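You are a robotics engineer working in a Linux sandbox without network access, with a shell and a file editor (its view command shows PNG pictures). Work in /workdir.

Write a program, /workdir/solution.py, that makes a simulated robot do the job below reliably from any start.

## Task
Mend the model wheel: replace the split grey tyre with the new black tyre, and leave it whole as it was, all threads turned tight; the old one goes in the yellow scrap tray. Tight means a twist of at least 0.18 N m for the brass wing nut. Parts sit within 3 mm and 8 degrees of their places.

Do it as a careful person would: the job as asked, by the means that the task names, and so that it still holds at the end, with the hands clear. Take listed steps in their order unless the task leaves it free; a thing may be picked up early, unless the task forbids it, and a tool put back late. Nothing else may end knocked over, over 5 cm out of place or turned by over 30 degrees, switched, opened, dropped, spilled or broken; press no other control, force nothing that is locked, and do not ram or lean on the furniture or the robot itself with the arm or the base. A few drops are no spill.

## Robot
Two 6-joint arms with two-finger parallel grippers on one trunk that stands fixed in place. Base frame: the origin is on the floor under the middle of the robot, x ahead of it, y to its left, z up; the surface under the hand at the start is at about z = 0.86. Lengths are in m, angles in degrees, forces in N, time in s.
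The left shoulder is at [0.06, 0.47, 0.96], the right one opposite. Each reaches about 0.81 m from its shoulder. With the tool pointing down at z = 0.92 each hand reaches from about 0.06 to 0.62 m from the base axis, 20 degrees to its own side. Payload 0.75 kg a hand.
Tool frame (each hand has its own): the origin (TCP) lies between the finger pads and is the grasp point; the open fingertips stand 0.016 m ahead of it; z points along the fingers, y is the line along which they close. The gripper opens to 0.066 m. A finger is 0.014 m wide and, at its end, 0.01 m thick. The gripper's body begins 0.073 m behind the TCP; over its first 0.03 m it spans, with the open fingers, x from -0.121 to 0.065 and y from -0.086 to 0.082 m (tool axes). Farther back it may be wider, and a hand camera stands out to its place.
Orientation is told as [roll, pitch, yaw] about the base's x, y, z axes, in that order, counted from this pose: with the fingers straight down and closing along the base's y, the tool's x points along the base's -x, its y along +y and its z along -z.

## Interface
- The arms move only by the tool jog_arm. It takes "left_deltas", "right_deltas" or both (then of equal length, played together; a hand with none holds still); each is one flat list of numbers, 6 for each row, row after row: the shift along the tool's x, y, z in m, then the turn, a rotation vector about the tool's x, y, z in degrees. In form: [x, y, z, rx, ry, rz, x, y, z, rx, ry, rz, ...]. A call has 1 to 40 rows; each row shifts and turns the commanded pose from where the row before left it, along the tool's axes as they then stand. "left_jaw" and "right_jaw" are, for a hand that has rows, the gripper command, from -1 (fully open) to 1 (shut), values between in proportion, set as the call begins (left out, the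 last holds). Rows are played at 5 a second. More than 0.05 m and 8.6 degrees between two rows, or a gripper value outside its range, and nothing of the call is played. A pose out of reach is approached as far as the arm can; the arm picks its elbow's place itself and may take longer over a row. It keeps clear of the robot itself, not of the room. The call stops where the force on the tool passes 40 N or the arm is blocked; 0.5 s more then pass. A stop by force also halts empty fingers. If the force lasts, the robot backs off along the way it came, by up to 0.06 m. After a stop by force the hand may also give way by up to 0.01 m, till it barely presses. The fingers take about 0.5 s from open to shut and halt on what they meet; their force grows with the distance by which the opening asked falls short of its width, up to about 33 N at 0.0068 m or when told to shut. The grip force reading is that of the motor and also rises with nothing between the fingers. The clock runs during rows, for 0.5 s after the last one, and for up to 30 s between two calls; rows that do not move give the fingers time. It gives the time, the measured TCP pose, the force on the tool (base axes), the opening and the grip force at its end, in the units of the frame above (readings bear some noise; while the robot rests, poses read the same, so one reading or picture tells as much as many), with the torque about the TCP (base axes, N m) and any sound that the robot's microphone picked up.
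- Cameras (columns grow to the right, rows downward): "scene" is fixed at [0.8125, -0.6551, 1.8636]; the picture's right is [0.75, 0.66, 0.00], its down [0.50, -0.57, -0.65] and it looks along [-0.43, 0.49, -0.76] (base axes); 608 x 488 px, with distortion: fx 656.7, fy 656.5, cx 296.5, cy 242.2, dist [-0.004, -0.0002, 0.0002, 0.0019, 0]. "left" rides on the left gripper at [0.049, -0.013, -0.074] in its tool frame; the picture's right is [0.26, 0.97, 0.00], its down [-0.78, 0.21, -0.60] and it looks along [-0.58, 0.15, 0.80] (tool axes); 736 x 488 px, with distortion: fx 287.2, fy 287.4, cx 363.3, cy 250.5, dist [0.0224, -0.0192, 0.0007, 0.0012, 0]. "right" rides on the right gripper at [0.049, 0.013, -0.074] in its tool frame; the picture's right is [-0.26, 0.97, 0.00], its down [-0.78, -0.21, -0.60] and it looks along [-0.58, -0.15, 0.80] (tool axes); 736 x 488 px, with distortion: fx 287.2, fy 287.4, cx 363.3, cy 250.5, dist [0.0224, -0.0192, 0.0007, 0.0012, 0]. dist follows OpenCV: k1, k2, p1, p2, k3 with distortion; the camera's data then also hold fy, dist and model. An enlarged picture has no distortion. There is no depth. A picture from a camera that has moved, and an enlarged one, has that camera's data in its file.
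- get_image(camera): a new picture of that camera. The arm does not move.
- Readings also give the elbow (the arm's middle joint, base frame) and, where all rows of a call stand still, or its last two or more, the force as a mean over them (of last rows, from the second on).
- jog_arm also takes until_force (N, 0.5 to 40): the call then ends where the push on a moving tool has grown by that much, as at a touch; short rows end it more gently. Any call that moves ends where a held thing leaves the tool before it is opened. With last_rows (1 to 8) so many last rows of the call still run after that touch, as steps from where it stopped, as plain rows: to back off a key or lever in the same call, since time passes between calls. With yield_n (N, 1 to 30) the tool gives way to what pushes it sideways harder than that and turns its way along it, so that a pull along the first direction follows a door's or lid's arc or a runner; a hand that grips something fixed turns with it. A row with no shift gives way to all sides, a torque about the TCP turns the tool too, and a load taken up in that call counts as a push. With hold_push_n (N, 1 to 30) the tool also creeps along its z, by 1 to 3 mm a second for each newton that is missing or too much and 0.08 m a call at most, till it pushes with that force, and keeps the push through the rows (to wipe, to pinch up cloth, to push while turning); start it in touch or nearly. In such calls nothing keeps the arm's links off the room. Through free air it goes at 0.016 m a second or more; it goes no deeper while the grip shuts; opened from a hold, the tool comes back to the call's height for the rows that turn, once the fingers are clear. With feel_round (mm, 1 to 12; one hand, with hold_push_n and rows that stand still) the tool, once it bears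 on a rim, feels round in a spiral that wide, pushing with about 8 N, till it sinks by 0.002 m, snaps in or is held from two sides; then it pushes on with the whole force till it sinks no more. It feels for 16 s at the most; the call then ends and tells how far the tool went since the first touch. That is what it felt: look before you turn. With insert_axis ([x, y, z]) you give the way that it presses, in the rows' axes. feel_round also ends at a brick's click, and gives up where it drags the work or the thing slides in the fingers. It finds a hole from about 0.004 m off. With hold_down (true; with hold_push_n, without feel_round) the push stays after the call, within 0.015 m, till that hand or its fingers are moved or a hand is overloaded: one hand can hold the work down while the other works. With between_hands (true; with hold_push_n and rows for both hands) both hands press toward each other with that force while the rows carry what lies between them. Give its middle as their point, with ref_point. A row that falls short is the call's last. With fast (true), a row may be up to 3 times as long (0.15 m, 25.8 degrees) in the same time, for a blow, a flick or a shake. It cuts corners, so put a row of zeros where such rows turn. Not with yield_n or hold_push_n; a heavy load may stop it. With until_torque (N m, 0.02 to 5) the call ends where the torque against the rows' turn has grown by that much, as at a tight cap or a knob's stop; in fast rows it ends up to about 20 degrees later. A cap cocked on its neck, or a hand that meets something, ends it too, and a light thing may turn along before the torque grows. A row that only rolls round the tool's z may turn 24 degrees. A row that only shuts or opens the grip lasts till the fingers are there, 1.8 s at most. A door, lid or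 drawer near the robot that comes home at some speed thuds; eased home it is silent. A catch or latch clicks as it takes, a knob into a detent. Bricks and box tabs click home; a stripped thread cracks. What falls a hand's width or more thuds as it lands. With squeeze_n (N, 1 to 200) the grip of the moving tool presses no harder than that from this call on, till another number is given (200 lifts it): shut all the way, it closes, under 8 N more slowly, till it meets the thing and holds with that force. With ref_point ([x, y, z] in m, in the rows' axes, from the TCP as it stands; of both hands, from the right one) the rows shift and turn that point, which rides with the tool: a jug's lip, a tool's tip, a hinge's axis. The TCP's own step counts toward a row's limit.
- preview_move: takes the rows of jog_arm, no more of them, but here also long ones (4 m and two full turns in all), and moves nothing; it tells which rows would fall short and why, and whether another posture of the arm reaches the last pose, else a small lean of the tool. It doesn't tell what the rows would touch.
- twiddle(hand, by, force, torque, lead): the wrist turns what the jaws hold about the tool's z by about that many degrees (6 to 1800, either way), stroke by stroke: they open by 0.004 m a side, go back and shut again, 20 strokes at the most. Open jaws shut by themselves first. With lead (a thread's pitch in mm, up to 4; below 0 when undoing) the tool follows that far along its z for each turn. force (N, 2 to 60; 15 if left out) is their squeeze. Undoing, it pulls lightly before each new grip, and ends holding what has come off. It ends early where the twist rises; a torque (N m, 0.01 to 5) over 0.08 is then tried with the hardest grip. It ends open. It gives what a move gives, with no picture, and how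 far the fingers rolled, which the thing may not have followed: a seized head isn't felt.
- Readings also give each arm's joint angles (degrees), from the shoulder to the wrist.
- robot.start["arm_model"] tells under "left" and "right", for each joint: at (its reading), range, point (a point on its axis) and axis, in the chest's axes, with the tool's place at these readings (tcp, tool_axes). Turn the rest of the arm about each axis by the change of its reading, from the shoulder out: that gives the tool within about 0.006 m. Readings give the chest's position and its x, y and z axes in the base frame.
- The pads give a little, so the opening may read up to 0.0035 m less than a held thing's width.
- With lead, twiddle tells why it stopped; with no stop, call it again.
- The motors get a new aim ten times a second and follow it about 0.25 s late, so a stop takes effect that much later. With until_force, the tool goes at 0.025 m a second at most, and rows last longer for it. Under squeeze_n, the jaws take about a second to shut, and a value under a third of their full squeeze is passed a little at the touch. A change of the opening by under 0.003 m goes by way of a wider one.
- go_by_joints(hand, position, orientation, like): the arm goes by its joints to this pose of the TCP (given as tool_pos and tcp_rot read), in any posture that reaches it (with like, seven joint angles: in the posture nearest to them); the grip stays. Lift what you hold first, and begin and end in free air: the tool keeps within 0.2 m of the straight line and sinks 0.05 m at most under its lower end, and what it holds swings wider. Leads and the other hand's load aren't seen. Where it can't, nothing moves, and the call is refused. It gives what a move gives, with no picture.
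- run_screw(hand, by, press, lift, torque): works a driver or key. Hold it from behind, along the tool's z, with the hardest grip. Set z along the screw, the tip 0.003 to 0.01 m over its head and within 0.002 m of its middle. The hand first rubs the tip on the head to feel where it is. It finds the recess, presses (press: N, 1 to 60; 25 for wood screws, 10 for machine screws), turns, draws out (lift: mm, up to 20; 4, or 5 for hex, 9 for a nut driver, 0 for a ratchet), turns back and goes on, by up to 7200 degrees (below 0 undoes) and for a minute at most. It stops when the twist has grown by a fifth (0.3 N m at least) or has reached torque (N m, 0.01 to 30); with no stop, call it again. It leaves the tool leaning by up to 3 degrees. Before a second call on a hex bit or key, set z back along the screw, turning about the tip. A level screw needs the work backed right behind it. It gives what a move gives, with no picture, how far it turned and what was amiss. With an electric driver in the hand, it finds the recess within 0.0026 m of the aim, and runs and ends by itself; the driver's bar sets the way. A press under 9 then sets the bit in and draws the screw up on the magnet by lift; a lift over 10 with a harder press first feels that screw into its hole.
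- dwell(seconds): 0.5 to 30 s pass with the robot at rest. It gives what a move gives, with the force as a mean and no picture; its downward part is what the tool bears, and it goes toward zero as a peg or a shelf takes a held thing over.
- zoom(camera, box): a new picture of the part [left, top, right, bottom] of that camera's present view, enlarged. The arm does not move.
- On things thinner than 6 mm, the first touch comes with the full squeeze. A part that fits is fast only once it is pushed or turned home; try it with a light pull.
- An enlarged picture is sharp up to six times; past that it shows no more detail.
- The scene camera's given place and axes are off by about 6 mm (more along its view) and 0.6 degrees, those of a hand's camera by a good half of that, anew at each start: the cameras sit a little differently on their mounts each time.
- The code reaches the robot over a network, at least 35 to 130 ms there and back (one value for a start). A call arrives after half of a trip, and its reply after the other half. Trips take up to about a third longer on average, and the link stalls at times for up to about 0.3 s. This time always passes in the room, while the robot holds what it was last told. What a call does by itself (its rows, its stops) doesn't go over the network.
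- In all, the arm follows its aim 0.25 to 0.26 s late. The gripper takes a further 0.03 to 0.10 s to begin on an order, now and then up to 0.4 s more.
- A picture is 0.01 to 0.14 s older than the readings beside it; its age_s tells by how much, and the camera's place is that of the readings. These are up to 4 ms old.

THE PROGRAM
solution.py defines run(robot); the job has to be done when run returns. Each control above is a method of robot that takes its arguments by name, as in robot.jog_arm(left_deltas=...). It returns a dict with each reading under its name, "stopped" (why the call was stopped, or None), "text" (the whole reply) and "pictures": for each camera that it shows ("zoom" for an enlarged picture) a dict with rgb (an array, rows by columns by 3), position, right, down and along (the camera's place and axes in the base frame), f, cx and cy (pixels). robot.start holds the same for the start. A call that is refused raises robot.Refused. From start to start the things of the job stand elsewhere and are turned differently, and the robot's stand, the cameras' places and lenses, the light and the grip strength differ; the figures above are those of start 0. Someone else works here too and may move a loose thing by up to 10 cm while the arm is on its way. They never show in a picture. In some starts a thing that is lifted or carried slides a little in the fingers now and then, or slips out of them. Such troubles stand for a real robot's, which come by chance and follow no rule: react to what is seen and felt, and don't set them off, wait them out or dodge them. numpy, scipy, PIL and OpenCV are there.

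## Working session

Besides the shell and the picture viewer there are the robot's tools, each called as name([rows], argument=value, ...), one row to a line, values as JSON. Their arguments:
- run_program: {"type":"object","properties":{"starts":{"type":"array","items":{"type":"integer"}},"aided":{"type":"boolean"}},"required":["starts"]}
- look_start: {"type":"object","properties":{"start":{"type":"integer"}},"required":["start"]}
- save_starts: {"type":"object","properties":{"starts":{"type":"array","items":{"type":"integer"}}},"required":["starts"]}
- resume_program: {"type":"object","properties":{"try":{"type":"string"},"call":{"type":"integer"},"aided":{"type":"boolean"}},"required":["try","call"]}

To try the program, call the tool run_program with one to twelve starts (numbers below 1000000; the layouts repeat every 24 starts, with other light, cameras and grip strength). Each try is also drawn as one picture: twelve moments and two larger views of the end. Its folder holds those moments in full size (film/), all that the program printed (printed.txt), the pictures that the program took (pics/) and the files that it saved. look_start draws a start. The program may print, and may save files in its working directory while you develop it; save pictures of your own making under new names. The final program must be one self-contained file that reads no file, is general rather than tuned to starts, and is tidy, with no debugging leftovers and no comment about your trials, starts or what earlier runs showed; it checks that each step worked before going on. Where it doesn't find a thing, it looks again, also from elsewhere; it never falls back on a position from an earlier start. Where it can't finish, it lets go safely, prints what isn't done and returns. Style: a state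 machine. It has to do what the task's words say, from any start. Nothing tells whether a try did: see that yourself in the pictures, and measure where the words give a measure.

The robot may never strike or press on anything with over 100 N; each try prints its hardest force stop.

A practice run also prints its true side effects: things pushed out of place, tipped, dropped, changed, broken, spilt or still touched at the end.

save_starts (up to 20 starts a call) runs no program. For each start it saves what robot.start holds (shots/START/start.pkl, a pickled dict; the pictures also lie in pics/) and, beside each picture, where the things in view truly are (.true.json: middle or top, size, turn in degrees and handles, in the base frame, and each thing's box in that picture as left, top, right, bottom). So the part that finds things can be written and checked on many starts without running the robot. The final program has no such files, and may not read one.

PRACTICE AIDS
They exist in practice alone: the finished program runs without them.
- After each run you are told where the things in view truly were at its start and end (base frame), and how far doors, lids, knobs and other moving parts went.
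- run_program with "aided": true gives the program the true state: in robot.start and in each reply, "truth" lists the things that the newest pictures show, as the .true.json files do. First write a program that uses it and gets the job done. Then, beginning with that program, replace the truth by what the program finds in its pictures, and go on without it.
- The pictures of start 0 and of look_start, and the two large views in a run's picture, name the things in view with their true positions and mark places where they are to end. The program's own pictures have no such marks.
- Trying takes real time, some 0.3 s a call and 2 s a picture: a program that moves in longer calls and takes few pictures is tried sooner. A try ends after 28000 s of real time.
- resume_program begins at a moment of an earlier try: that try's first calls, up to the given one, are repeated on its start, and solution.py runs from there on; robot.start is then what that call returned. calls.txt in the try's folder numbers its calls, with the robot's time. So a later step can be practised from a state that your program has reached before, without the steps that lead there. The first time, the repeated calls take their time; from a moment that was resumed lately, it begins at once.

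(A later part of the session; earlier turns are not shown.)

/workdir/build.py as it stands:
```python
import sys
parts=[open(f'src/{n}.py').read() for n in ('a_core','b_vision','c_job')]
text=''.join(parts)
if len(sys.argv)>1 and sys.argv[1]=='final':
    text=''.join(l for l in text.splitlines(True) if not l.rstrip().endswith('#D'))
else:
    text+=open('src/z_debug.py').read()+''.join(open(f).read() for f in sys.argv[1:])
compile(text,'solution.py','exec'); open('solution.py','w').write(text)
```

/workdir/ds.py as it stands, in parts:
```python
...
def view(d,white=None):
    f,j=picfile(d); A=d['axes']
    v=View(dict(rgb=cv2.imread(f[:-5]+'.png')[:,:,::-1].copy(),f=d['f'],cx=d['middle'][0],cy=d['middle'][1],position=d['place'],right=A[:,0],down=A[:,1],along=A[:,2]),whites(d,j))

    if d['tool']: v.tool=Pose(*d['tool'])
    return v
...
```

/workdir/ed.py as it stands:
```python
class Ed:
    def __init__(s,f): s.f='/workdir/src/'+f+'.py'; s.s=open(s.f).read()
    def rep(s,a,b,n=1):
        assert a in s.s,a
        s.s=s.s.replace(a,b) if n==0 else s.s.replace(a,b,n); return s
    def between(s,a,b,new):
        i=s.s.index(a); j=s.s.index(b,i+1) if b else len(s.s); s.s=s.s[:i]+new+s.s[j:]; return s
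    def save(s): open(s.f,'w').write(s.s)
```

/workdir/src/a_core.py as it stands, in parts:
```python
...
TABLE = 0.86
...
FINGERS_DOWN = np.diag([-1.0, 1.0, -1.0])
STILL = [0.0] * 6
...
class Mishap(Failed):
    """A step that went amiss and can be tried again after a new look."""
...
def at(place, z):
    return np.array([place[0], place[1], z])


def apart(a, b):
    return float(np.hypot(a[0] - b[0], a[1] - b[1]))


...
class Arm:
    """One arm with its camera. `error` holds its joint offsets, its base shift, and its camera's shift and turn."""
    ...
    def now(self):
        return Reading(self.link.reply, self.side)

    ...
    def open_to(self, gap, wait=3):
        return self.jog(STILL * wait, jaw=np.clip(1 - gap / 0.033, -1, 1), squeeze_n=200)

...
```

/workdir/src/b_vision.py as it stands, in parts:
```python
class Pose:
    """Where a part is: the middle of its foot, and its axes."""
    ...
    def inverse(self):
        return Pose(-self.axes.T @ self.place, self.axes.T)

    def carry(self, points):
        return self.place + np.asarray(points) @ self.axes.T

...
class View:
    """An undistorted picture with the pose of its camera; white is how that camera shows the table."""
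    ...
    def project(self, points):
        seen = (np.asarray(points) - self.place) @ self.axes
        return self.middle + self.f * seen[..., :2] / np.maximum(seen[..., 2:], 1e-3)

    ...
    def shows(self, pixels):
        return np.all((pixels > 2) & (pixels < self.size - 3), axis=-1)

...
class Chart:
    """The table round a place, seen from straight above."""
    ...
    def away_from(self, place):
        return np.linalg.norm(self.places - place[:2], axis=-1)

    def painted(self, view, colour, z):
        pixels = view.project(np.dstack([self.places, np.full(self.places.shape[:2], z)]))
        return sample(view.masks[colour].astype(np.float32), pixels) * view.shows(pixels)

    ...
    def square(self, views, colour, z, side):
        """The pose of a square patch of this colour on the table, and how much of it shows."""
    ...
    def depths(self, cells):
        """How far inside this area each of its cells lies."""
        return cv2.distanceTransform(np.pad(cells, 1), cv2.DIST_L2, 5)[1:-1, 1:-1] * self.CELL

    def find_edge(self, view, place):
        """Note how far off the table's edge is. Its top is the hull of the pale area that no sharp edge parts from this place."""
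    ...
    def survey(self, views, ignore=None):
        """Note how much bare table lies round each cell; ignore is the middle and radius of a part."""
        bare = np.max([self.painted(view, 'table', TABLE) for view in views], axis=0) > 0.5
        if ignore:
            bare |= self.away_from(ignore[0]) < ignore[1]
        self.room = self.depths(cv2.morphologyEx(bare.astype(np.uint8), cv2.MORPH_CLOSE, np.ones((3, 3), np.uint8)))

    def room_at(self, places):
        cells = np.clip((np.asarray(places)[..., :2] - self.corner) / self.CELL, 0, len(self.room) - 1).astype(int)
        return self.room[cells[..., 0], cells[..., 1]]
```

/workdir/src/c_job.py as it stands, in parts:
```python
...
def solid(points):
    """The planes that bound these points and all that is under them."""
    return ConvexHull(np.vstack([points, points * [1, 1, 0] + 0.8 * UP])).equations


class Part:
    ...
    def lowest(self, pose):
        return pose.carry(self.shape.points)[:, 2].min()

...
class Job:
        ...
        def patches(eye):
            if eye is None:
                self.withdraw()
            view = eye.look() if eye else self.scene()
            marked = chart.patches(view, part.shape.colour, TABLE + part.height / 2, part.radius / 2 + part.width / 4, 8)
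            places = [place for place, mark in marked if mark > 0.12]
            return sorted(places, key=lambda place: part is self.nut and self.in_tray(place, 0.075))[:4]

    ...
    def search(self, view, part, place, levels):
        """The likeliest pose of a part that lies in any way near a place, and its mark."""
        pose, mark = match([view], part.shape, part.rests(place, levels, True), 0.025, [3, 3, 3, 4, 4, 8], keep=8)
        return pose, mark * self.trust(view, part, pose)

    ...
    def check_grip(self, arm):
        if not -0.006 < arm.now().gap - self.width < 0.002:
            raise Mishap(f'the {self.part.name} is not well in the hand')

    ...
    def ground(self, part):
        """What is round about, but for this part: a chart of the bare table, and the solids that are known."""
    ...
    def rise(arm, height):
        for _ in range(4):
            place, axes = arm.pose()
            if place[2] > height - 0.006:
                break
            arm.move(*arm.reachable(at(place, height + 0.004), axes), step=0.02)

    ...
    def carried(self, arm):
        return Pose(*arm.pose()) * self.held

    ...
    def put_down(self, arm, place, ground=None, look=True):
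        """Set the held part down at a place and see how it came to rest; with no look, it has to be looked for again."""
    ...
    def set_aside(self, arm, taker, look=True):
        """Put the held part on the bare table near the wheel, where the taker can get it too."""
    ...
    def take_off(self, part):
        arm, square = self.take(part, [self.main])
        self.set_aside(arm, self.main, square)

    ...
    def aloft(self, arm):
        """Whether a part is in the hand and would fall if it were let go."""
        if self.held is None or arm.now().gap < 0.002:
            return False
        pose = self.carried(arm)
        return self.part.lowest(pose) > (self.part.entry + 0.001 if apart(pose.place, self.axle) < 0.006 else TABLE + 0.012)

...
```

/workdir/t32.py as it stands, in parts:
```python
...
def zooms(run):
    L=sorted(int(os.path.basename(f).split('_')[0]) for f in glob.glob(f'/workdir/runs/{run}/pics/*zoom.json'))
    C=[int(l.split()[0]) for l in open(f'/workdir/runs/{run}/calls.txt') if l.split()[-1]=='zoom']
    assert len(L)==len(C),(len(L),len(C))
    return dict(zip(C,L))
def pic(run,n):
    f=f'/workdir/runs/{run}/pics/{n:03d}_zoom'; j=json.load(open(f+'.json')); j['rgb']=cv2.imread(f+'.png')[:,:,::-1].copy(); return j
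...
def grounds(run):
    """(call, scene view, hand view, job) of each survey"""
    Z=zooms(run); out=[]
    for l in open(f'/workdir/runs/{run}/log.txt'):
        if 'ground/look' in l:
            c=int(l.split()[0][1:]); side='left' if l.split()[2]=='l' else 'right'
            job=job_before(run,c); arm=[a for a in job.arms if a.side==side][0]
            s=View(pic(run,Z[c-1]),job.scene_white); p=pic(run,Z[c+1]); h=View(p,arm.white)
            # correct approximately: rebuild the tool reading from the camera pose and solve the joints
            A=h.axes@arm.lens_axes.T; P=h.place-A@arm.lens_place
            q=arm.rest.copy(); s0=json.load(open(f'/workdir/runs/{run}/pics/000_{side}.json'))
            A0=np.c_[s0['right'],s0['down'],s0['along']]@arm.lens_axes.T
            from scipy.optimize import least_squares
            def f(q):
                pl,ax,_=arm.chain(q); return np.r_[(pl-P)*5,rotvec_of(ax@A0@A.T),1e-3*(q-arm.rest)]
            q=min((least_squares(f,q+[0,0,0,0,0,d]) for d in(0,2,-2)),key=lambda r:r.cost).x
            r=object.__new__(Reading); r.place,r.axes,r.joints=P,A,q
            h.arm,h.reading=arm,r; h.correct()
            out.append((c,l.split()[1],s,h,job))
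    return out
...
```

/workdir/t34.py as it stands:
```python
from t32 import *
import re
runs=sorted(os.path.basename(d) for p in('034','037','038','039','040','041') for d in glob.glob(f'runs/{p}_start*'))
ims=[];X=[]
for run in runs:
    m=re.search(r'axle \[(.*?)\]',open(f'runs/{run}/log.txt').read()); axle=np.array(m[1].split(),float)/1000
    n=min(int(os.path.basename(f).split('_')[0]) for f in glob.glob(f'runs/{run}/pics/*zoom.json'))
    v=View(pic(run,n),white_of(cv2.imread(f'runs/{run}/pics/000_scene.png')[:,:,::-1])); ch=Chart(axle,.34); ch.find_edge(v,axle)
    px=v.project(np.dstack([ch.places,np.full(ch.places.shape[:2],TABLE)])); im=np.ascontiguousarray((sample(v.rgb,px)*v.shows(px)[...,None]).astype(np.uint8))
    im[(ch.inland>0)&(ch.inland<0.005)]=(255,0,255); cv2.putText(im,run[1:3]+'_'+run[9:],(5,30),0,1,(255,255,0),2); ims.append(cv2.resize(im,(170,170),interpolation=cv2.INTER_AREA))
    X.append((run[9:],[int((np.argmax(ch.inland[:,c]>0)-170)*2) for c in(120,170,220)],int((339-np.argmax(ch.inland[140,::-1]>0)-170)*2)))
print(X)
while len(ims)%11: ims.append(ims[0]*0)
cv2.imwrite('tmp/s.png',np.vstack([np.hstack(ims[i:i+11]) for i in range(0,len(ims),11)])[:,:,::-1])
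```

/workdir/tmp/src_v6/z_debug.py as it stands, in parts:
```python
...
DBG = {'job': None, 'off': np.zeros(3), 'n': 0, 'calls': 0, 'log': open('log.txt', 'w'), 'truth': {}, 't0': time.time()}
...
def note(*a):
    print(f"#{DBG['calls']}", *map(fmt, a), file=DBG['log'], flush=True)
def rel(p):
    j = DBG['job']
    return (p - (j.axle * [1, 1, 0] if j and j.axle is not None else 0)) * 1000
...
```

View /workdir/tmp/s.png

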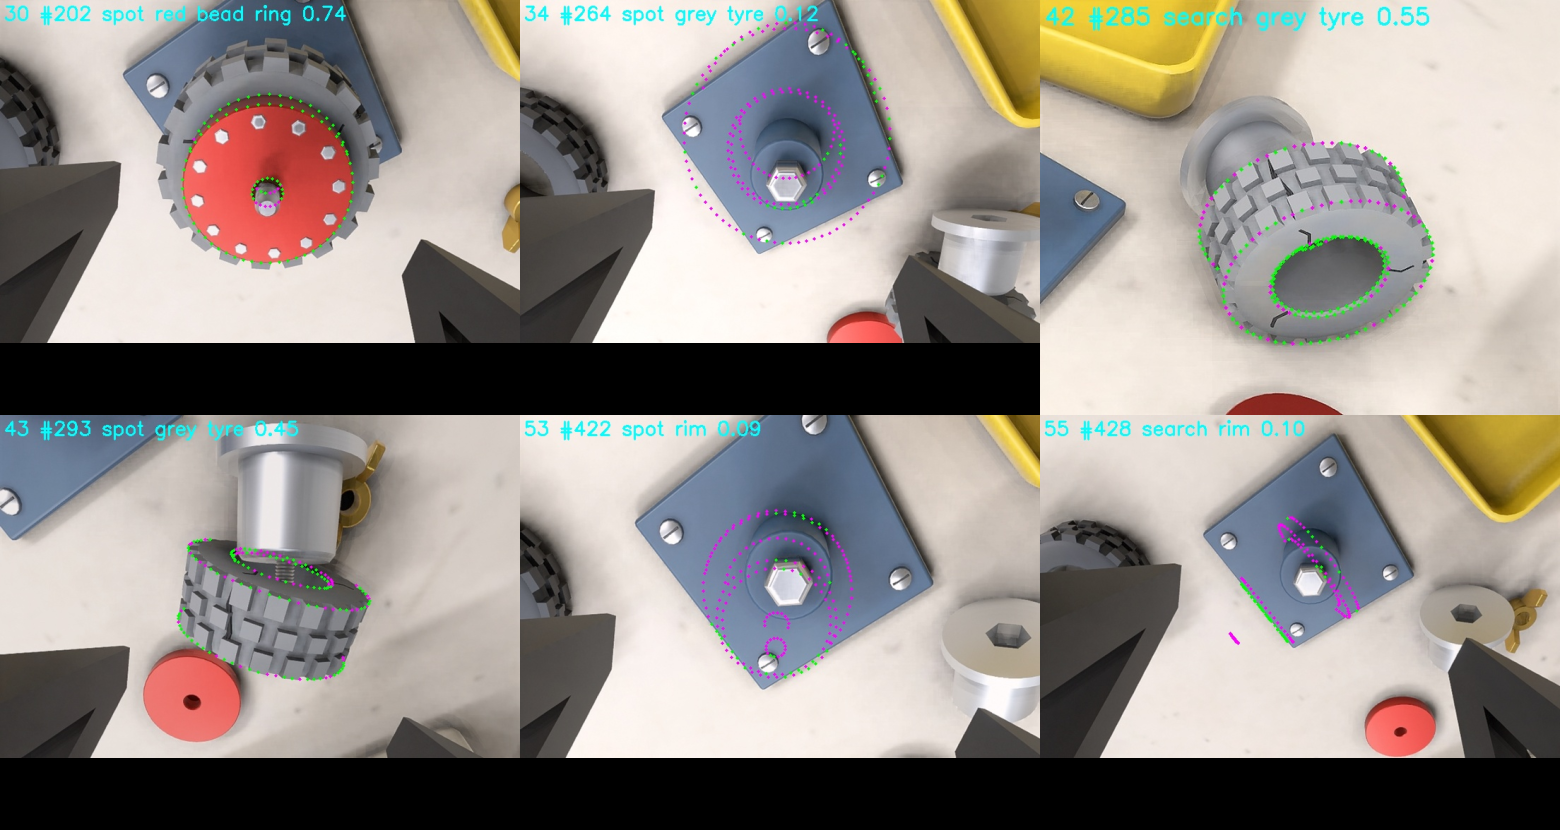

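```bash
cd /workdir && sed -i "s|^ims=\[\];X=\[\]|runs=[r for r in runs if glob.glob(f'runs/{r}/pics/*zoom.json')]; print(len(runs)); ims=[];X=[]|" t34.py && python3 t34.py; df -h /workdir | tail -1
```

```text
47
[('25', [-128, -126, -126], 266), ('28', [-128, -128, -126], 264), ('30', [-122, -122, -124], 264), ('31', [-126, -124, -124], 268), ('32', [-126, -126, -126], 264), ('34', [-118, -120, -120], 266), ('35', [-118, -118, -120], 262), ('37', [-118, -118, -116], 264), ('38', [-118, -116, -114], 258), ('39', [-120, -122, -124], 264), ('40', [-134, -132, -132], 270), ('41', [-128, -128, -128], 266), ('42', [-122, -124, -124], 266), ('43', [-132, -132, -132], 268), ('44', [-124, -126, -126], 266), ('45', [-126, -126, -124], 264), ('46', [-112, -112, -114], 262), ('47', [-118, -118, -118], 264), ('48', [-124, -124, -124], 264), ('49', [-132, -132, -132], 270), ('50', [-124, -122, -122], 258), ('51', [-122, -122, -122], 260), ('52', [-124, -126, -126], 266), ('53', [-112, -112, -112], 264), ('1', [-122, -124, -124], 266), ('11', [-128, -126, -126], 264), ('13', [-122, -122, -122], 262), ('17', [-124, -122, -122], 264), ('20', [-124, -124, -122], 268), ('23', [-124, -124, -124], 262), ('6', [-124, -124, -124], 262), ('8', [-130, -130, -130], 266), ('16', [-132, -134, -134], 264), ('2', [-112, -110, -110], 260), ('9', [-132, -132, -134], 278), ('54', [-126, -126, -126], 266), ('55', [-130, -128, -128], 266), ('56', [-128, -130, -130], 268), ('57', [-128, -128, -128], 264), ('58', [-128, -126, -126], 266), ('59', [-124, -126, -126], 266), ('60', [-134, -134, -134], 268), ('61', [-132, -130, -130], 266), ('62', [-122, -120, -120], 260), ('63', [-128, -128, -128], 270), ('64', [-124, -124, -124], 270), ('65', [-122, -122, -122], 262)]
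/dev/vda        252G  4.9G   77G   6% /
```

View /workdir/tmp/s.png

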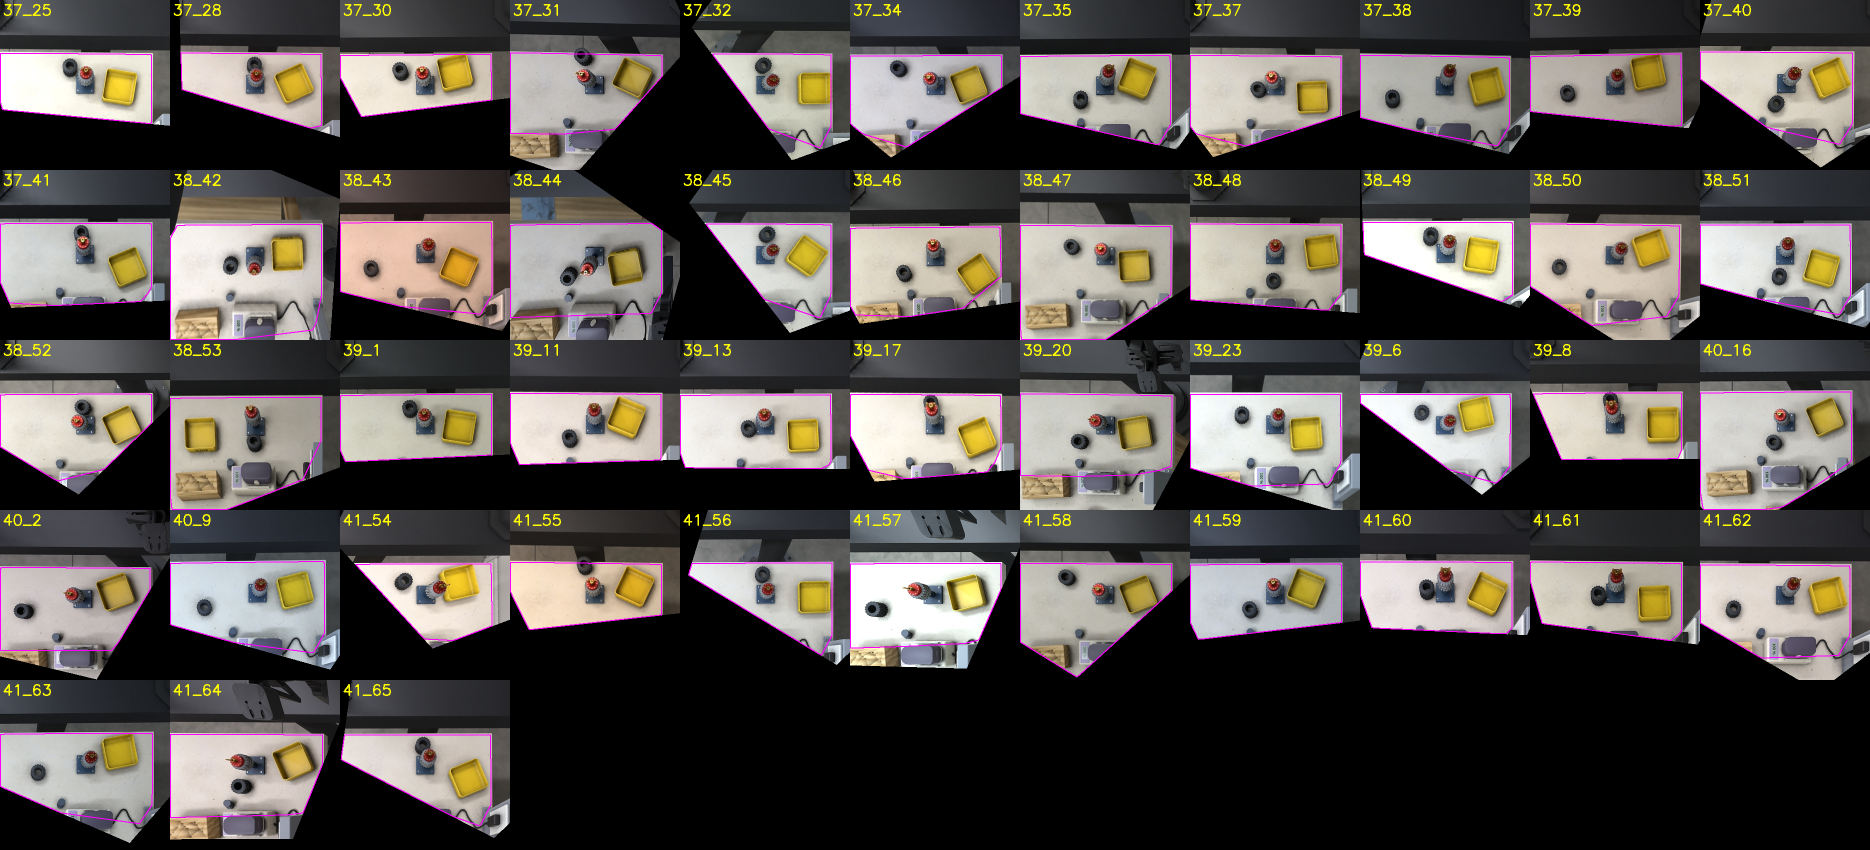

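```bash
cd /workdir && cat > tmp/e43.py <<'EOF'
from ed import Ed
e = Ed('a_core')
e.rep('''PLATE = 0.868
''','''PLATE = 0.868
STUD = 0.933
''')
e.rep('''        self.error = np.zeros(15)
        now, picture''','''        self.error = np.zeros(15)
        self.least_gap = None
        now, picture''')
e.rep('''                raise Mishap(reply['stopped'])
        return reply
''','''                raise Mishap(reply['stopped'])
            if self.least_gap is not None and self.now().gap < self.least_gap:
                raise Mishap('the part has slipped in the fingers')
        return reply
''')
e.rep('''    def open_to(self, gap, wait=3):
''','''    def open_to(self, gap, wait=3):
        self.least_gap = None
''')
e.save()
e = Ed('c_job')
e.rep("0.009, 0.933, 0.926, fallen", "0.009, STUD, 0.926, fallen")
e.rep("0.0075, 0.933, 0.918, propped", "0.0075, STUD, 0.918, propped")
e.rep("0.897, 0.890, propped)", "0.897, 0.890, propped + [(105, 0)])")
e.rep("self.stand = self.tray = self.overview = None", "self.stand = self.tray = self.chart = self.overview = None")
e.rep("chart, floors = Chart(self.axle, 0.34), [TABLE, TABLE + 0.006]", "floors = [TABLE, TABLE + 0.006]")
e.rep("marked = chart.patches(", "marked = self.chart.patches(")
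e.rep("Chart(self.axle, 0.34).square(", "self.chart.square(")
e.rep('''    def ground(self, part):
        """What is round about, but for this part: a chart of the bare table, and the solids that are known."""''','''    def survey(self, part):
        """Chart the bare table anew, and tell the solids that are known to stand round about; this part is left out."""''')
e.rep("chart = Chart(self.axle, 0.34).survey([", "self.chart.find_room([")
e.rep("        return chart, [solid(points)", "        return [solid(points)")
e.rep('''gaps, ground):
        """What speaks against this pose of the hand, in degrees of lean: crowded fingers and a strained wrist."""
        chart, solids = ground
''','''gaps, ground):
        """What speaks against this pose of the hand, in degrees of lean: crowded fingers and a strained wrist."""
''')
e.rep("room = (chart.room_at(points)", "room = (self.chart.room_at(points)")
e.rep("self.ground(", "self.survey(", 0)
e.rep("chart, radius = ground[0], self.part.radius", "chart, radius = self.chart, self.part.radius")
e.rep("room = np.min([chart.room] + [", "room = np.min([chart.room, chart.inland] + [")
import re
e.s = re.sub(r'\bground\b', 'solids', e.s)
e.rep('''        self.check_grip(arm)
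        self.held = Pose(*arm.pose()).inverse() * part.pose
''','''        self.check_grip(arm)
        self.held, arm.least_gap = Pose(*arm.pose()).inverse() * part.pose, arm.now().gap - 0.004
''')
e.rep("max(self.part.entry + 0.003, pose.place[2] + 0.002)", "max(STUD + 0.003, pose.place[2] + 0.002)")
e.rep('''        self.axle = self.stand.place
''','''        self.axle, self.chart = self.stand.place, Chart(self.stand.place, 0.34)
        self.chart.find_edge(self.overview, self.axle)
''')
e.between('''    def aloft(self, arm):''','''        finally:''','''    def aloft(self, arm):
        """Whether a part is in the hand and would fall if it were let go. Fingers that have lost it may hold the axle instead."""
        if self.held is None or arm.now().gap < 0.002:
            return False
        pose, support = self.carried(arm), self.part.entry if arm.now().gap > self.width - 0.006 else STUD
        return self.part.lowest(pose) > (support + 0.001 if apart(pose.place, self.axle) < 0.015 else TABLE + 0.012)

    def recover(self):
        """After a mishap: set down what is still in the hand, get clear, and forget where the part was."""
        arm, part = self.busy, self.part
        if arm is None:
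            return
        try:
            if self.aloft(arm):
                self.width, arm.least_gap = arm.now().gap, None
                self.set_aside(arm, self.main, look=False)
''')
e.save()
e = Ed('b_vision')
e.rep("def survey(self, views, ignore=None):", "def find_room(self, views, ignore):")
e.rep('''        self.places = self.corner + np.stack(np.meshgrid(steps, steps, indexing='ij'), axis=-1)
''','''        self.places = self.corner + np.stack(np.meshgrid(steps, steps, indexing='ij'), axis=-1)
        self.room = self.inland = None
''')
e.save()
EOF
PYTHONPATH=. python3 tmp/e43.py && python3 build.py && grep -n "solids" src/c_job.py | cut -c1-170; grep -n "def set_aside" -A17 src/c_job.py
```

```text
289:        """Chart the bare table anew, and tell the solids that are known to stand round about; this part is left out."""
369:    def awkwardness(self, arm, place, axes, gaps, solids):
373:        clear = min([(points @ planes[:, :3].T + planes[:, 3]).max(axis=1).min() for planes in solids], default=1.0)
379:    def best_grasp(self, part, solids, costs, like=None):
382:            options = [(cost + costs[arm] + self.awkwardness(arm, grasp.place, grasp.axes, (grasp.opening, grasp.width or part.width), solids)
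411:        solids = self.survey(part)
412:        arm, grasp = self.best_grasp(part, solids, {arm: 0 if arm in takers else 30 if arm in self.calibrated else 55 for arm in arms})
419:            before, grasp = grasp, self.best_grasp(part, solids, {arm: 0}, grasp.axes)[1]
464:    def best_setting(self, arm, place, yaws, solids):
472:            crowding = self.awkwardness(arm, tool_place, axes, gaps, solids) if solids else abs(yaw - arm.azimuth(place))
490:    def put_down(self, arm, place, solids=None, look=True):
493:        yaw, tool_place, axes = self.best_setting(arm, place, arm.azimuth(place) + np.arange(-150, 151, 15), solids)
497:            _, tool_place, axes = self.best_setting(arm, place, [yaw], solids)
514:        solids = self.survey(self.part)
525:        self.put_down(arm, at(chart.places[cell], TABLE), solids, look)
511:    def set_aside(self, arm, taker, look=True):
512-        """Put the held part on the bare table near the wheel, where the taker can get it too."""
513-        self.rise(arm, self.TRAVEL)
514-        solids = self.survey(self.part)
515-        chart, radius = self.chart, self.part.radius
516-        places = np.dstack([chart.places, np.full(chart.room.shape, TABLE + 0.05)])
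517-        spare = np.min([one.slack(places, FINGERS_DOWN) + 0.03 * (one is not self.main) for one in (arm, taker)], axis=0)
518-        others = [other for other in self.parts if other.pose and other is not self.part]
519-        room = np.min([chart.room, chart.inland] + [chart.away_from(other.pose.carry(other.shape.middle)) - other.radius for other in others], axis=0)
520-        away = chart.away_from(self.axle)
521-        worth = (4 * np.minimum(room - radius, 0.035) + np.minimum(spare, 0.05) + 2 * np.minimum(spare, 0)
522-                 + np.minimum(chart.inland, 0.1) - 0.5 * away - 4 * np.maximum(0.105 - away, 0) - (room < radius + 0.005))
523-        cell = np.unravel_index(worth.argmax(), worth.shape)
524-        note('spot', places[cell] - self.axle, room[cell], spare[cell], chart.inland[cell])  #D
525-        self.put_down(arm, at(chart.places[cell], TABLE), solids, look)
526-
527-    def take_off(self, part):
528-        arm, square = self.take(part, [self.main])
```

```bash
cd /workdir && cat > tmp/e44.py <<'EOF'
from ed import Ed
e = Ed('c_job')
e.between('''    def set_aside(self, arm, taker, look=True):''','''    def take_off(self, part):''','''    def spare_place(self, arms):
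        """The best place for the held part: on bare table, near the wheel, far from the edge and within reach of these arms."""
        chart, radius = self.chart, self.part.radius
        places = np.dstack([chart.places, np.full(chart.room.shape, TABLE + 0.05)])
        slack = np.min([arm.slack(places, FINGERS_DOWN) + 0.03 * (arm is not self.main) for arm in arms], axis=0)
        gaps = [chart.away_from(other.pose.carry(other.shape.middle)) - other.radius
                for other in self.parts if other.pose and other is not self.part]
        room, away = np.min([chart.room, chart.inland] + gaps, axis=0), chart.away_from(self.axle)
        worth = (4 * np.minimum(room - radius, 0.035) + np.minimum(slack, 0.05) + 2 * np.minimum(slack, 0)
                 + np.minimum(chart.inland, 0.1) - 0.5 * away - 4 * np.maximum(0.105 - away, 0) - (room < radius + 0.005))
        cell = np.unravel_index(worth.argmax(), worth.shape)
        note('spot', places[cell] - self.axle, room[cell], slack[cell], chart.inland[cell])  #D
        return at(chart.places[cell], TABLE)

    def set_aside(self, arm, taker, look=True):
        """Put the held part on the table, where the taker can get it too."""
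        self.rise(arm, self.TRAVEL)
        solids = self.survey(self.part)
        self.put_down(arm, self.spare_place((arm, taker)), solids, look)

''')
e.rep('''        pose, support = self.carried(arm), self.part.entry if arm.now().gap > self.width - 0.006 else STUD
        return self.part.lowest(pose) > (support + 0.001 if apart(pose.place, self.axle) < 0.015 else TABLE + 0.012)
''','''        pose, lost = self.carried(arm), arm.now().gap < self.width - 0.006
        clear = TABLE + 0.012 if apart(pose.place, self.axle) > 0.015 else STUD + 0.004 if lost else self.part.entry + 0.001
        return self.part.lowest(pose) > clear
''')
e.save()
EOF
PYTHONPATH=. python3 tmp/e44.py && python3 build.py && cat > t35.py <<'EOF'
from t32 import *
import re
runs=sorted(os.path.basename(d) for p in('037','038','041') for d in glob.glob(f'runs/{p}_start*'))
for run in runs:
    log=open(f'runs/{run}/log.txt').read(); out=[]
    n=min(int(os.path.basename(f).split('_')[0]) for f in glob.glob(f'runs/{run}/pics/*zoom.json'))
    for c,who,s,h,job in grounds(run):
        if not who.startswith('set_aside'): continue
        m=re.search(rf'#{c+1} spot \[(.*?)\]',log); old=np.array(m[1].split(),float)[:2]*1000
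        nm=re.search(r'in_hand (?:red |brass )?(\w+ \w+)',log[m.end():]); job.part=[p for p in job.parts if p.name==nm[1]][0]
        for p in job.parts: p.pose=None
        job.chart=Chart(job.axle,.34); job.chart.find_edge(View(pic(run,n),job.scene_white),job.axle); job.chart.find_room([s,h],None)
        S.note=lambda *a:out.append(f"{nm[1][-4:]} {old.astype(int)}->{(a[1][:2]*1000).round().astype(int)} r{a[2]*1000:.0f} s{a[3]*1000:.0f} i{a[4]*1000:.0f}")
        job.spare_place((h.arm,job.main))
    print(run[9:],' | '.join(out).replace('  ',' '))
EOF
python3 t35.py
```

```text
25  nut [ 32 -100]->[ 16 -104] r59 s105 i106 | ring [ -20 -138]->[ -20 -138] r57 s151 i110
28  nut [ -32 -100]->[ -28 -102] r66 s133 i101 | ring [ 32 -100]->[ -38 -168] r58 s181 i91 | tyre [-88 76]->[ -40 -176] r65 s187 i90
30  nut [ 58 198]->[-82 -32] r41 s80 i42 | ring [86 84]->[ 16 228] r39 s178 i40
31  nut [68 80]->[68 80] r52 s25 i74 | ring [102 138]->[-86 56] r40 s118 i40
32  nut [-54 -90]->[-64 -90] r52 s151 i63 | tyre [ 38 -98]->[-72 84] r56 s35 i56 | tyre [-72 84]->[-70 84] r58 s34 i58
34 ring [-86 60]->[-84 62] r37 s111 i38 | ring [90 54]->[84 60] r48 s-5 i48
35  nut [-96 -42]->[88 60] r52 s2 i117 | ring [114 180]->[98 70] r56 s1 i109 | tyre [102 80]->[102 80] r54 s4 i108
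37  nut [-68 -80]->[ 86 -116] r52 s64 i151 | ring [ -14 -148]->[ -14 -148] r57 s159 i107 | tyre [-70 86]->[ 82 -136] r64 s78 i156
38  nut [-84 64]->[82 66] r52 s16 i137 | ring [78 70]->[80 70] r56 s20 i140 | tyre [-68 -80]->[-64 -82] r56 s-10 i56 | nut [76 72]->[78 72] r52 s23 i142
39  nut [78 74]->[78 74] r53 s50 i73 | ring [-70 -78]->[ 78 140] r56 s85 i80 | tyre [ 86 146]->[ 84 148] r64 s83 i74
40  nut [-86 60]->[68 80] r53 s32 i137 | ring [72 78]->[72 78] r56 s28 i133
41  nut [ -32 -100]->[ 32 -100] r70 s94 i162 | ring [ -32 -100]->[ 32 -100] r70 s94 i162 | tyre [-76 86]->[ 54 -90] r64 s72 i148
42  nut [100 36]->[100 36] r52 s30 i226 | ring [-54 -90]->[108 100] r56 s56 i168
43  nut [-76 74]->[-76 74] r53 s119 i58 | ring [-62 194]->[-62 194] r56 s194 i72 | tyre [-76 -72]->[-72 -76] r62 s-6 i62
44  nut [-78 -70]->[ -32 -100] r66 s0 i94 | ring [ -24 -102]->[ -24 -102] r55 s-6 i102
45  nut [82 68]->[82 68] r52 s13 i114 | ring [122 122]->[124 122] r56 s12 i91
46  nut [ -16 -104]->[ -14 -104] r56 s123 i100 | ring [ -2 -164]->[ -4 -164] r56 s150 i110 | tyre [-60 92]->[ 72 -218] r64 s110 i124
47  nut [-72 78]->[-70 80] r50 s123 i50 | ring [-54 216]->[-62 208] r56 s191 i56
48 ring [ -32 -100]->[ 32 -100] r64 s149 i158 | ring [ 66 -82]->[ 66 -82] r57 s113 i135
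49  nut [ -40 -136]->[ -38 -136] r52 s161 i96 | ring [ 32 -100]->[ 10 -106] r56 s108 i61
50  nut [ 90 174]->[ 94 158] r52 s38 i100 | ring [108 116]->[108 116] r56 s5 i142 | tyre [-82 -36]->[-84 -44] r41 s16 i41
51  nut [ -32 -100]->[ 32 -100] r62 s91 i144 | ring [ 32 -100]->[ 32 -100] r62 s91 i144 | tyre [-70 80]->[ -14 -176] r64 s170 i110
52  nut [ -32 -100]->[ 32 -100] r68 s92 i158 | ring [ 68 -80]->[ 68 -80] r56 s53 i147 | tyre [-118  62]->[ 76 -164] r64 s94 i101
53  nut [-32 100]->[ 32 100] r58 s99 i146 | ring [38 98]->[38 98] r58 s94 i152 | tyre [-40 -98]->[ -2 174] r64 s166 i92
54  nut [78 72]->[78 72] r54 s53 i104 | tyre [ 72 144]->[ 80 150] r64 s93 i83 | tyre [122 132]->[118 128] r56 s51 i56
55  nut [-86 60]->[-84 58] r46 s119 i46 | ring [72 82]->[-44 -96] r56 s-21 i88
56  nut [-52 -92]->[-48 -94] r63 s140 i82 | ring [ 32 -100]->[-66 90] r55 s26 i66 | tyre [-68 82]->[ -66 -164] r63 s190 i64
57  nut [-100  32]->[114 122] r52 s25 i76 | ring [-88 -58]->[94 50] r55 s-5 i106 | tyre [-134 -24]->[104 -6] r70 s-51 i98
58  nut [-86 60]->[-84 64] r44 s113 i44 | ring [-84 -62]->[94 46] r57 s-16 i68
59  nut [ 70 220]->[82 66] r51 s10 i54 | ring [104 106]->[84 62] r52 s6 i52 | tyre [ 12 232]->[-90 38] r38 s96 i38
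60  nut [-78 70]->[-78 70] r52 s156 i58 | ring [86 62]->[-82 -86] r54 s50 i54
61  nut [ -40 -130]->[ -34 -138] r53 s167 i100 | ring [ 84 -126]->[ 26 -150] r56 s129 i109 | tyre [-76 82]->[ 14 -172] r65 s149 i118
62  nut [84 64]->[84 64] r53 s11 i164 | ring [128 196]->[130 180] r56 s41 i82 | tyre [-88 52]->[104 -10] r67 s-53 i148
63  nut [74 76]->[74 76] r54 s55 i143 | ring [ 74 150]->[ 76 146] r57 s90 i126 | tyre [106  2]->[104 14] r65 s-5 i104
64  nut [72 78]->[74 78] r52 s26 i128 | ring [118 144]->[118 134] r56 s27 i82
65  nut [ -32 -100]->[ -16 -104] r69 s129 i101 | ring [ 68 -80]->[ 32 -100] r56 s91 i61 | tyre [-58 94]->[ -36 -174] r65 s185 i87
```

```bash
cd /workdir && cat > tmp/e45.py <<'EOF'
from ed import Ed
e = Ed('b_vision')
e.between('''    def depths(self, cells):''', '''    def room_at(self''', '''    def find_edge(self, view, place):
        """Note how far inside the table's edge each cell lies.

        The top is the pale area that no sharp edge parts from this place; a side of its hull is an edge if the view goes on beyond it.
        """
        smooth = cv2.morphologyEx((self.painted(view, 'smooth table', TABLE) > 0.5).astype(np.uint8), cv2.MORPH_OPEN, np.ones((3, 3), np.uint8))
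        labels = cv2.connectedComponents(smooth, connectivity=4)[1]
        near = labels[(self.away_from(place) < 0.12) & (smooth > 0)]
        if not len(near):
            raise Mishap('the table is not to be seen')
        top = ConvexHull(self.places[labels == np.bincount(near).argmax()])
        self.inland = np.ones(labels.shape)
        for (start, end), side in zip(top.points[top.simplices], top.equations):
            if apart(start, end) > 0.03 and view.shows(view.project(at((start + end) / 2 + 0.02 * side[:2], TABLE))):
                self.inland = np.minimum(self.inland, -self.places @ side[:2] - side[2])

    def find_room(self, views, ignore):
        """Note how much bare table lies round each cell; ignore is the middle and radius of a part."""
        bare = np.max([self.painted(view, 'table', TABLE) for view in views], axis=0) > 0.5
        if ignore:
            bare |= self.away_from(ignore[0]) < ignore[1]
        closed = cv2.morphologyEx(bare.astype(np.uint8), cv2.MORPH_CLOSE, np.ones((3, 3), np.uint8))
        self.room = cv2.distanceTransform(np.pad(closed, 1), cv2.DIST_L2, 5)[1:-1, 1:-1] * self.CELL

''')
e.save()
EOF
PYTHONPATH=. python3 tmp/e45.py && python3 build.py && python3 t34.py >/dev/null && python3 t35.py | sed 's/\[[^]]*\]->//g' | tr -s ' '
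```

```text
25 nut [ 32 -100] r66 s90 i160 | ring [ -20 -138] r57 s151 i108
28 nut [ 16 -104] r57 s103 i144 | ring [ 32 -100] r64 s89 i160 | tyre [ -20 -170] r65 s169 i109
30 nut [ 58 198] r52 s130 i68 | ring [86 84] r56 s51 i182
31 nut [68 80] r52 s25 i109 | ring [102 138] r56 s27 i70
32 nut [-50 -92] r52 s142 i76 | tyre [ 44 -96] r64 s70 i85 | tyre [-68 84] r57 s33 i57
34 ring [84 62] r46 s-4 i203 | ring [90 54] r56 s-13 i200
35 nut [88 60] r52 s2 i202 | ring [98 70] r56 s1 i192 | tyre [102 80] r54 s4 i182
37 nut [ 86 -116] r52 s64 i154 | ring [ -14 -148] r57 s159 i105 | tyre [ 82 -136] r64 s78 i153
38 nut [82 66] r52 s16 i192 | ring [80 70] r56 s20 i188 | tyre [-60 -86] r57 s-15 i58 | nut [78 72] r52 s23 i186
39 nut [78 74] r53 s50 i192 | ring [ 78 140] r56 s85 i126 | tyre [ 86 146] r65 s81 i120
40 nut [68 80] r53 s32 i134 | ring [72 78] r56 s28 i130
41 nut [ 32 -100] r70 s94 i160 | ring [ 32 -100] r70 s94 i160 | tyre [ 54 -90] r64 s72 i182
42 nut [100 36] r52 s30 i223 | ring [108 100] r56 s56 i166
43 nut [-76 74] r53 s119 i56 | ring [-62 194] r56 s194 i70 | tyre [-70 -78] r62 s-9 i62
44 nut [ -32 -100] r66 s0 i93 | ring [ -24 -102] r55 s-6 i100
45 nut [82 68] r52 s13 i114 | ring [122 120] r55 s13 i92
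46 nut [ -10 -106] r52 s121 i102 | ring [ -4 -164] r56 s150 i107 | tyre [ 72 -218] r64 s110 i122
47 nut [-68 80] r48 s121 i49 | ring [-60 208] r55 s190 i56
48 ring [ 32 -100] r64 s149 i157 | ring [ 66 -82] r57 s113 i191
49 nut [ 16 -104] r56 s103 i148 | ring [ 32 -100] r67 s89 i164
50 nut [ 96 156] r53 s36 i101 | ring [108 116] r56 s5 i140 | tyre [-78 -40] r45 s17 i45
51 nut [ 32 -100] r62 s91 i154 | ring [ 32 -100] r62 s91 i154 | tyre [ -14 -176] r64 s170 i108
52 nut [ 32 -100] r68 s92 i157 | ring [ 68 -80] r56 s53 i144 | tyre [ 76 -164] r64 s94 i157
53 nut [ 32 100] r58 s99 i144 | ring [38 98] r58 s94 i150 | tyre [120 126] r63 s43 i101
54 nut [78 72] r54 s53 i102 | tyre [ 80 150] r64 s93 i104 | tyre [122 130] r58 s48 i61
55 nut [58 88] r42 s36 i178 | ring [72 82] r56 s21 i184
56 nut [ -26 -102] r61 s128 i103 | ring [ 32 -100] r61 s80 i161 | tyre [ 90 -150] r60 s52 i219
57 nut [110 144] r52 s40 i75 | ring [94 50] r55 s-5 i103 | tyre [104 -6] r70 s-51 i96
58 nut [-82 66] r43 s113 i44 | ring [122 162] r55 s27 i104
59 nut [82 66] r51 s10 i200 | ring [112 166] r56 s45 i100 | tyre [88 40] r50 s-11 i213
60 nut [84 64] r52 s25 i178 | ring [86 62] r54 s22 i178
61 nut [ 74 -122] r52 s76 i206 | ring [ 84 -118] r57 s66 i216 | tyre [ 14 -172] r65 s149 i147
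62 nut [84 64] r53 s11 i163 | ring [130 180] r56 s41 i80 | tyre [104 -10] r67 s-53 i145
63 nut [74 76] r54 s55 i140 | ring [ 76 146] r57 s90 i124 | tyre [104 14] r65 s-5 i102
64 nut [74 78] r52 s26 i127 | ring [114 174] r56 s51 i80
65 nut [ 32 -100] r60 s91 i154 | ring [ 32 -100] r56 s91 i154 | tyre [ -4 -166] r64 s156 i118
```

View /workdir/tmp/s.png

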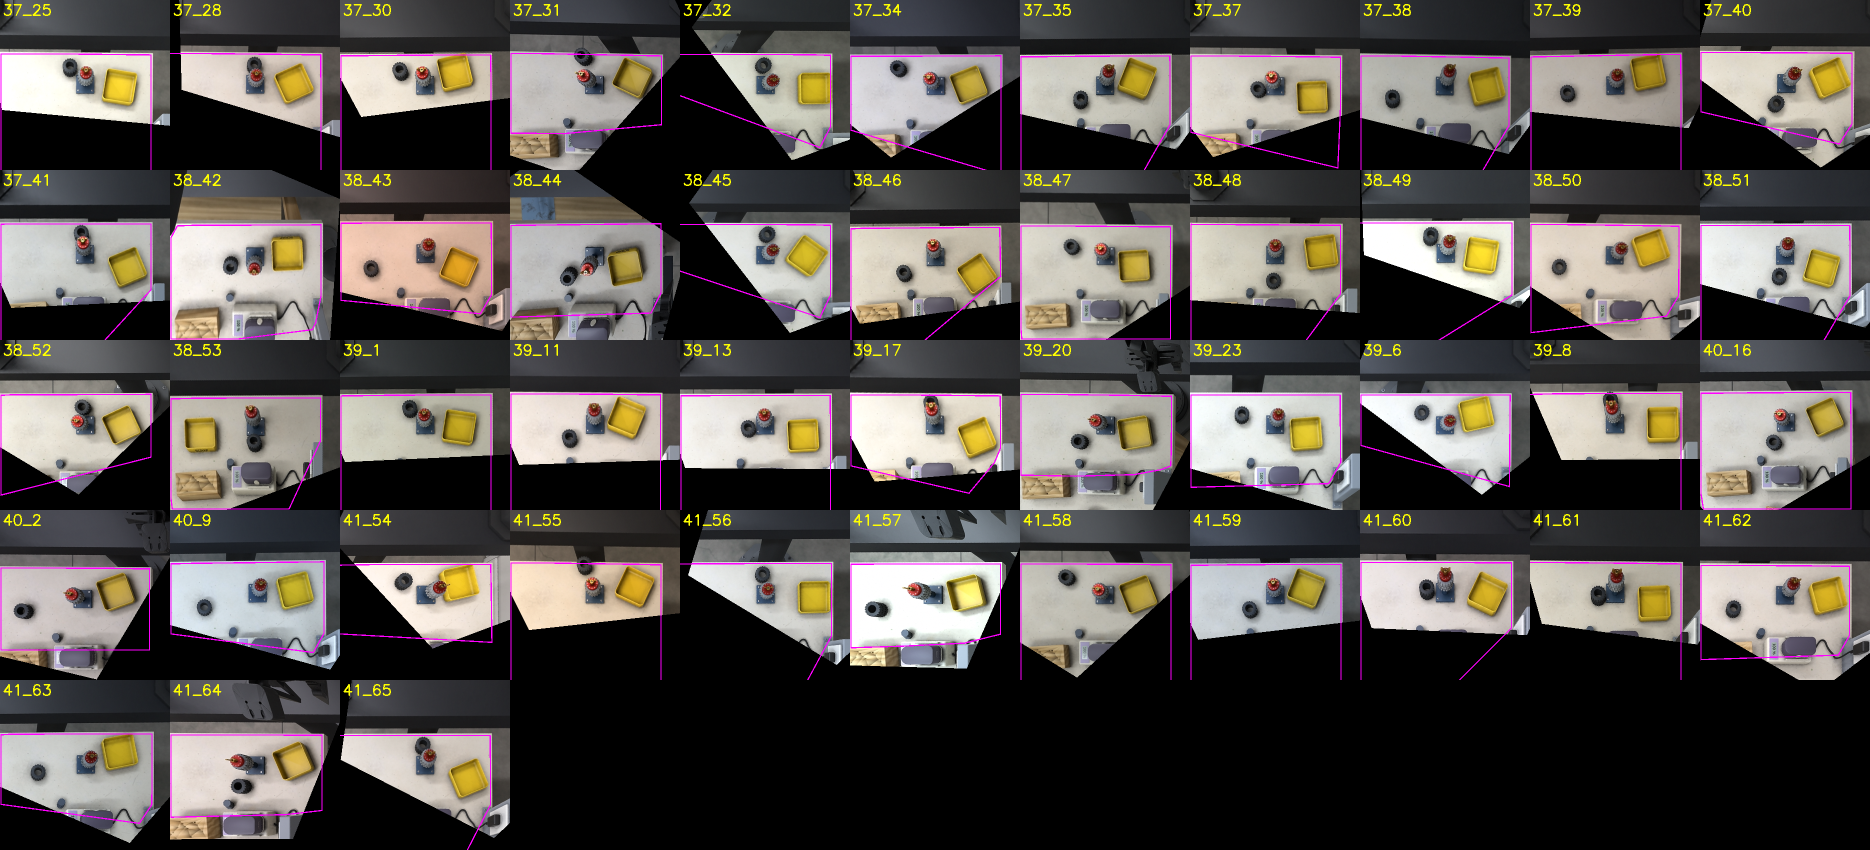

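```bash
cd /workdir && cat > src/x_slip.py <<'EOF'


_jog = Arm.jog
def _slipping(self, rows, jaw=None, **o):
    j = DBG['job']
    if 'rng' not in DBG:
        DBG['rng'] = np.random.default_rng(int(abs(self.link.robot.start['left_tool_pos'][0] * 1e7))); DBG['plan'] = {}
    names = [f.name for f in traceback.extract_stack()]
    reply = _jog(self, rows, jaw, **o)
    if j and j.held and 'creep' in names and ('lift' in names or 'put_on' in names) and 'recover' not in names and j.part is not j.nut:
        key = j.part.name, 'put_on' in names
        z = DBG['plan'].setdefault(key, DBG['rng'].uniform(0.936 - 0.012, 0.936) if j.part is j.ring else DBG['rng'].uniform(0.912, 0.934))
        foot = j.carried(self).place[2]
        if z and (foot < z if key[1] else foot > z):
            DBG['plan'][key] = None
            note('FORCED SLIP', *key, rel(j.carried(self).place))
            _jog(self, STILL * 3, jaw=-1); _jog(self, STILL * 3, jaw=1)
    return reply
Arm.jog = _slipping
EOF
python3 build.py
```

```text
(no output)
```

run_program(starts=[54,57], aided=true)

```text
start 54: the program ran to its end; ended at 768 s after 684 calls; force stops 0; side effects: none; picture: runs/042_start54/film.png
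truly, at the start (base frame, m): new black tyre middle [0.353, -0.015, 0.872], turned -162.0 degrees; red bead ring middle [0.4, 0.08, 0.922], turned -90.0 degrees; brass wing nut middle [0.4, 0.08, 0.935], turned -90.0 degrees; split grey tyre middle [0.4, 0.08, 0.906], turned -90.0 degrees; yellow scrap tray top [0.36, 0.198, 0.864], turned -77.0 degrees; yellow scrap tray middle [0.36, 0.198, 0.872], turned -77.0 degrees; failed grey print with shifted layers middle [0.556, -0.019, 0.867], turned 164.0 degrees; right catch of the spare battery middle [0.596, 0.1, 0.919], slid to -0.0 (shut 0.0, open 0.003); battery charger plug middle [0.65, 0.298, 0.96], turned 0.0 degrees; spare drill battery middle [0.63, 0.1, 0.918], turned 0.0 degrees; battery charger cord middle [0.625, 0.24, 0.874]; battery charger middle [0.63, 0.08, 0.884], turned 0.0 degrees; wooden backing block middle [0.65, -0.14, 0.879], turned 94.0 degrees
truly, at the end (base frame, m): new black tyre middle [0.4, 0.08, 0.906], turned -155.0 degrees; red bead ring middle [0.399, 0.081, 0.922], turned -68.0 degrees; brass wing nut middle [0.4, 0.08, 0.934], turned -153.0 degrees; split grey tyre middle [0.359, 0.199, 0.876], turned -53.0 degrees; yellow scrap tray top [0.36, 0.198, 0.864], turned -77.0 degrees; yellow scrap tray middle [0.36, 0.198, 0.872], turned -77.0 degrees; white USB test lamp middle [0.597, -0.369, 0.864], turned 105.0 degrees; battery charger plug middle [0.65, 0.298, 0.96], turned 0.0 degrees; silver wheel rim middle [0.4, 0.08, 0.911], turned -64.0 degrees; battery charger cord middle [0.625, 0.24, 0.874]
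truly, parts that move: right catch of the spare battery slides from 0 (shut) to 3 (open) mm: -0 at the start, -0 to -0 on the way, -0 at the end
Done: the new tyre is on, the wing nut is tight and the old tyre is in the tray.

start 57: the program ran to its end; ended at 927 s after 809 calls; force stops 0; side effects: none; picture: runs/042_start57/film.png
truly, at the start (base frame, m): new black tyre middle [0.46, -0.179, 0.872], turned -6.0 degrees; red bead ring middle [0.4, 0.03, 0.922], turned -90.0 degrees; brass wing nut middle [0.4, 0.03, 0.935], turned -90.0 degrees; split grey tyre middle [0.4, 0.03, 0.906], turned -90.0 degrees; yellow scrap tray top [0.398, 0.171, 0.864], turned -76.0 degrees; yellow scrap tray middle [0.398, 0.171, 0.872], turned -76.0 degrees; failed grey print with shifted layers middle [0.556, -0.069, 0.867], turned 164.0 degrees; right catch of the spare battery middle [0.596, 0.05, 0.919], slid to -0.0 (shut 0.0, open 0.003); spare drill battery middle [0.63, 0.05, 0.918], turned 0.0 degrees; battery charger plug middle [0.65, 0.248, 0.96], turned 0.0 degrees; battery charger cord middle [0.625, 0.19, 0.874]
truly, at the end (base frame, m): new black tyre middle [0.4, 0.031, 0.906], turned 22.0 degrees; red bead ring middle [0.4, 0.03, 0.922], turned -35.0 degrees; brass wing nut middle [0.4, 0.03, 0.934], turned 50.0 degrees; split grey tyre middle [0.399, 0.171, 0.876], turned -36.0 degrees; yellow scrap tray top [0.398, 0.171, 0.864], turned -76.0 degrees; yellow scrap tray middle [0.398, 0.171, 0.872], turned -76.0 degrees; white USB test lamp middle [0.597, -0.419, 0.864], turned 105.0 degrees; battery charger plug middle [0.65, 0.248, 0.96], turned 0.0 degrees
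truly, parts that move: right catch of the spare battery slides from 0 (shut) to 3 (open) mm: -0 at the start, -0 to -0 on the way, -0 at the end; left catch of the spare battery slides from 0 (shut) to 3 (open) mm: -0 at the start, -0 to -0 on the way, -0 at the end
Done: the new tyre is on, the wing nut is tight and the old tyre is in the tray.
```

```bash
cd /workdir && python3 build.py src/x_slip.py
```

```text
(no output)
```

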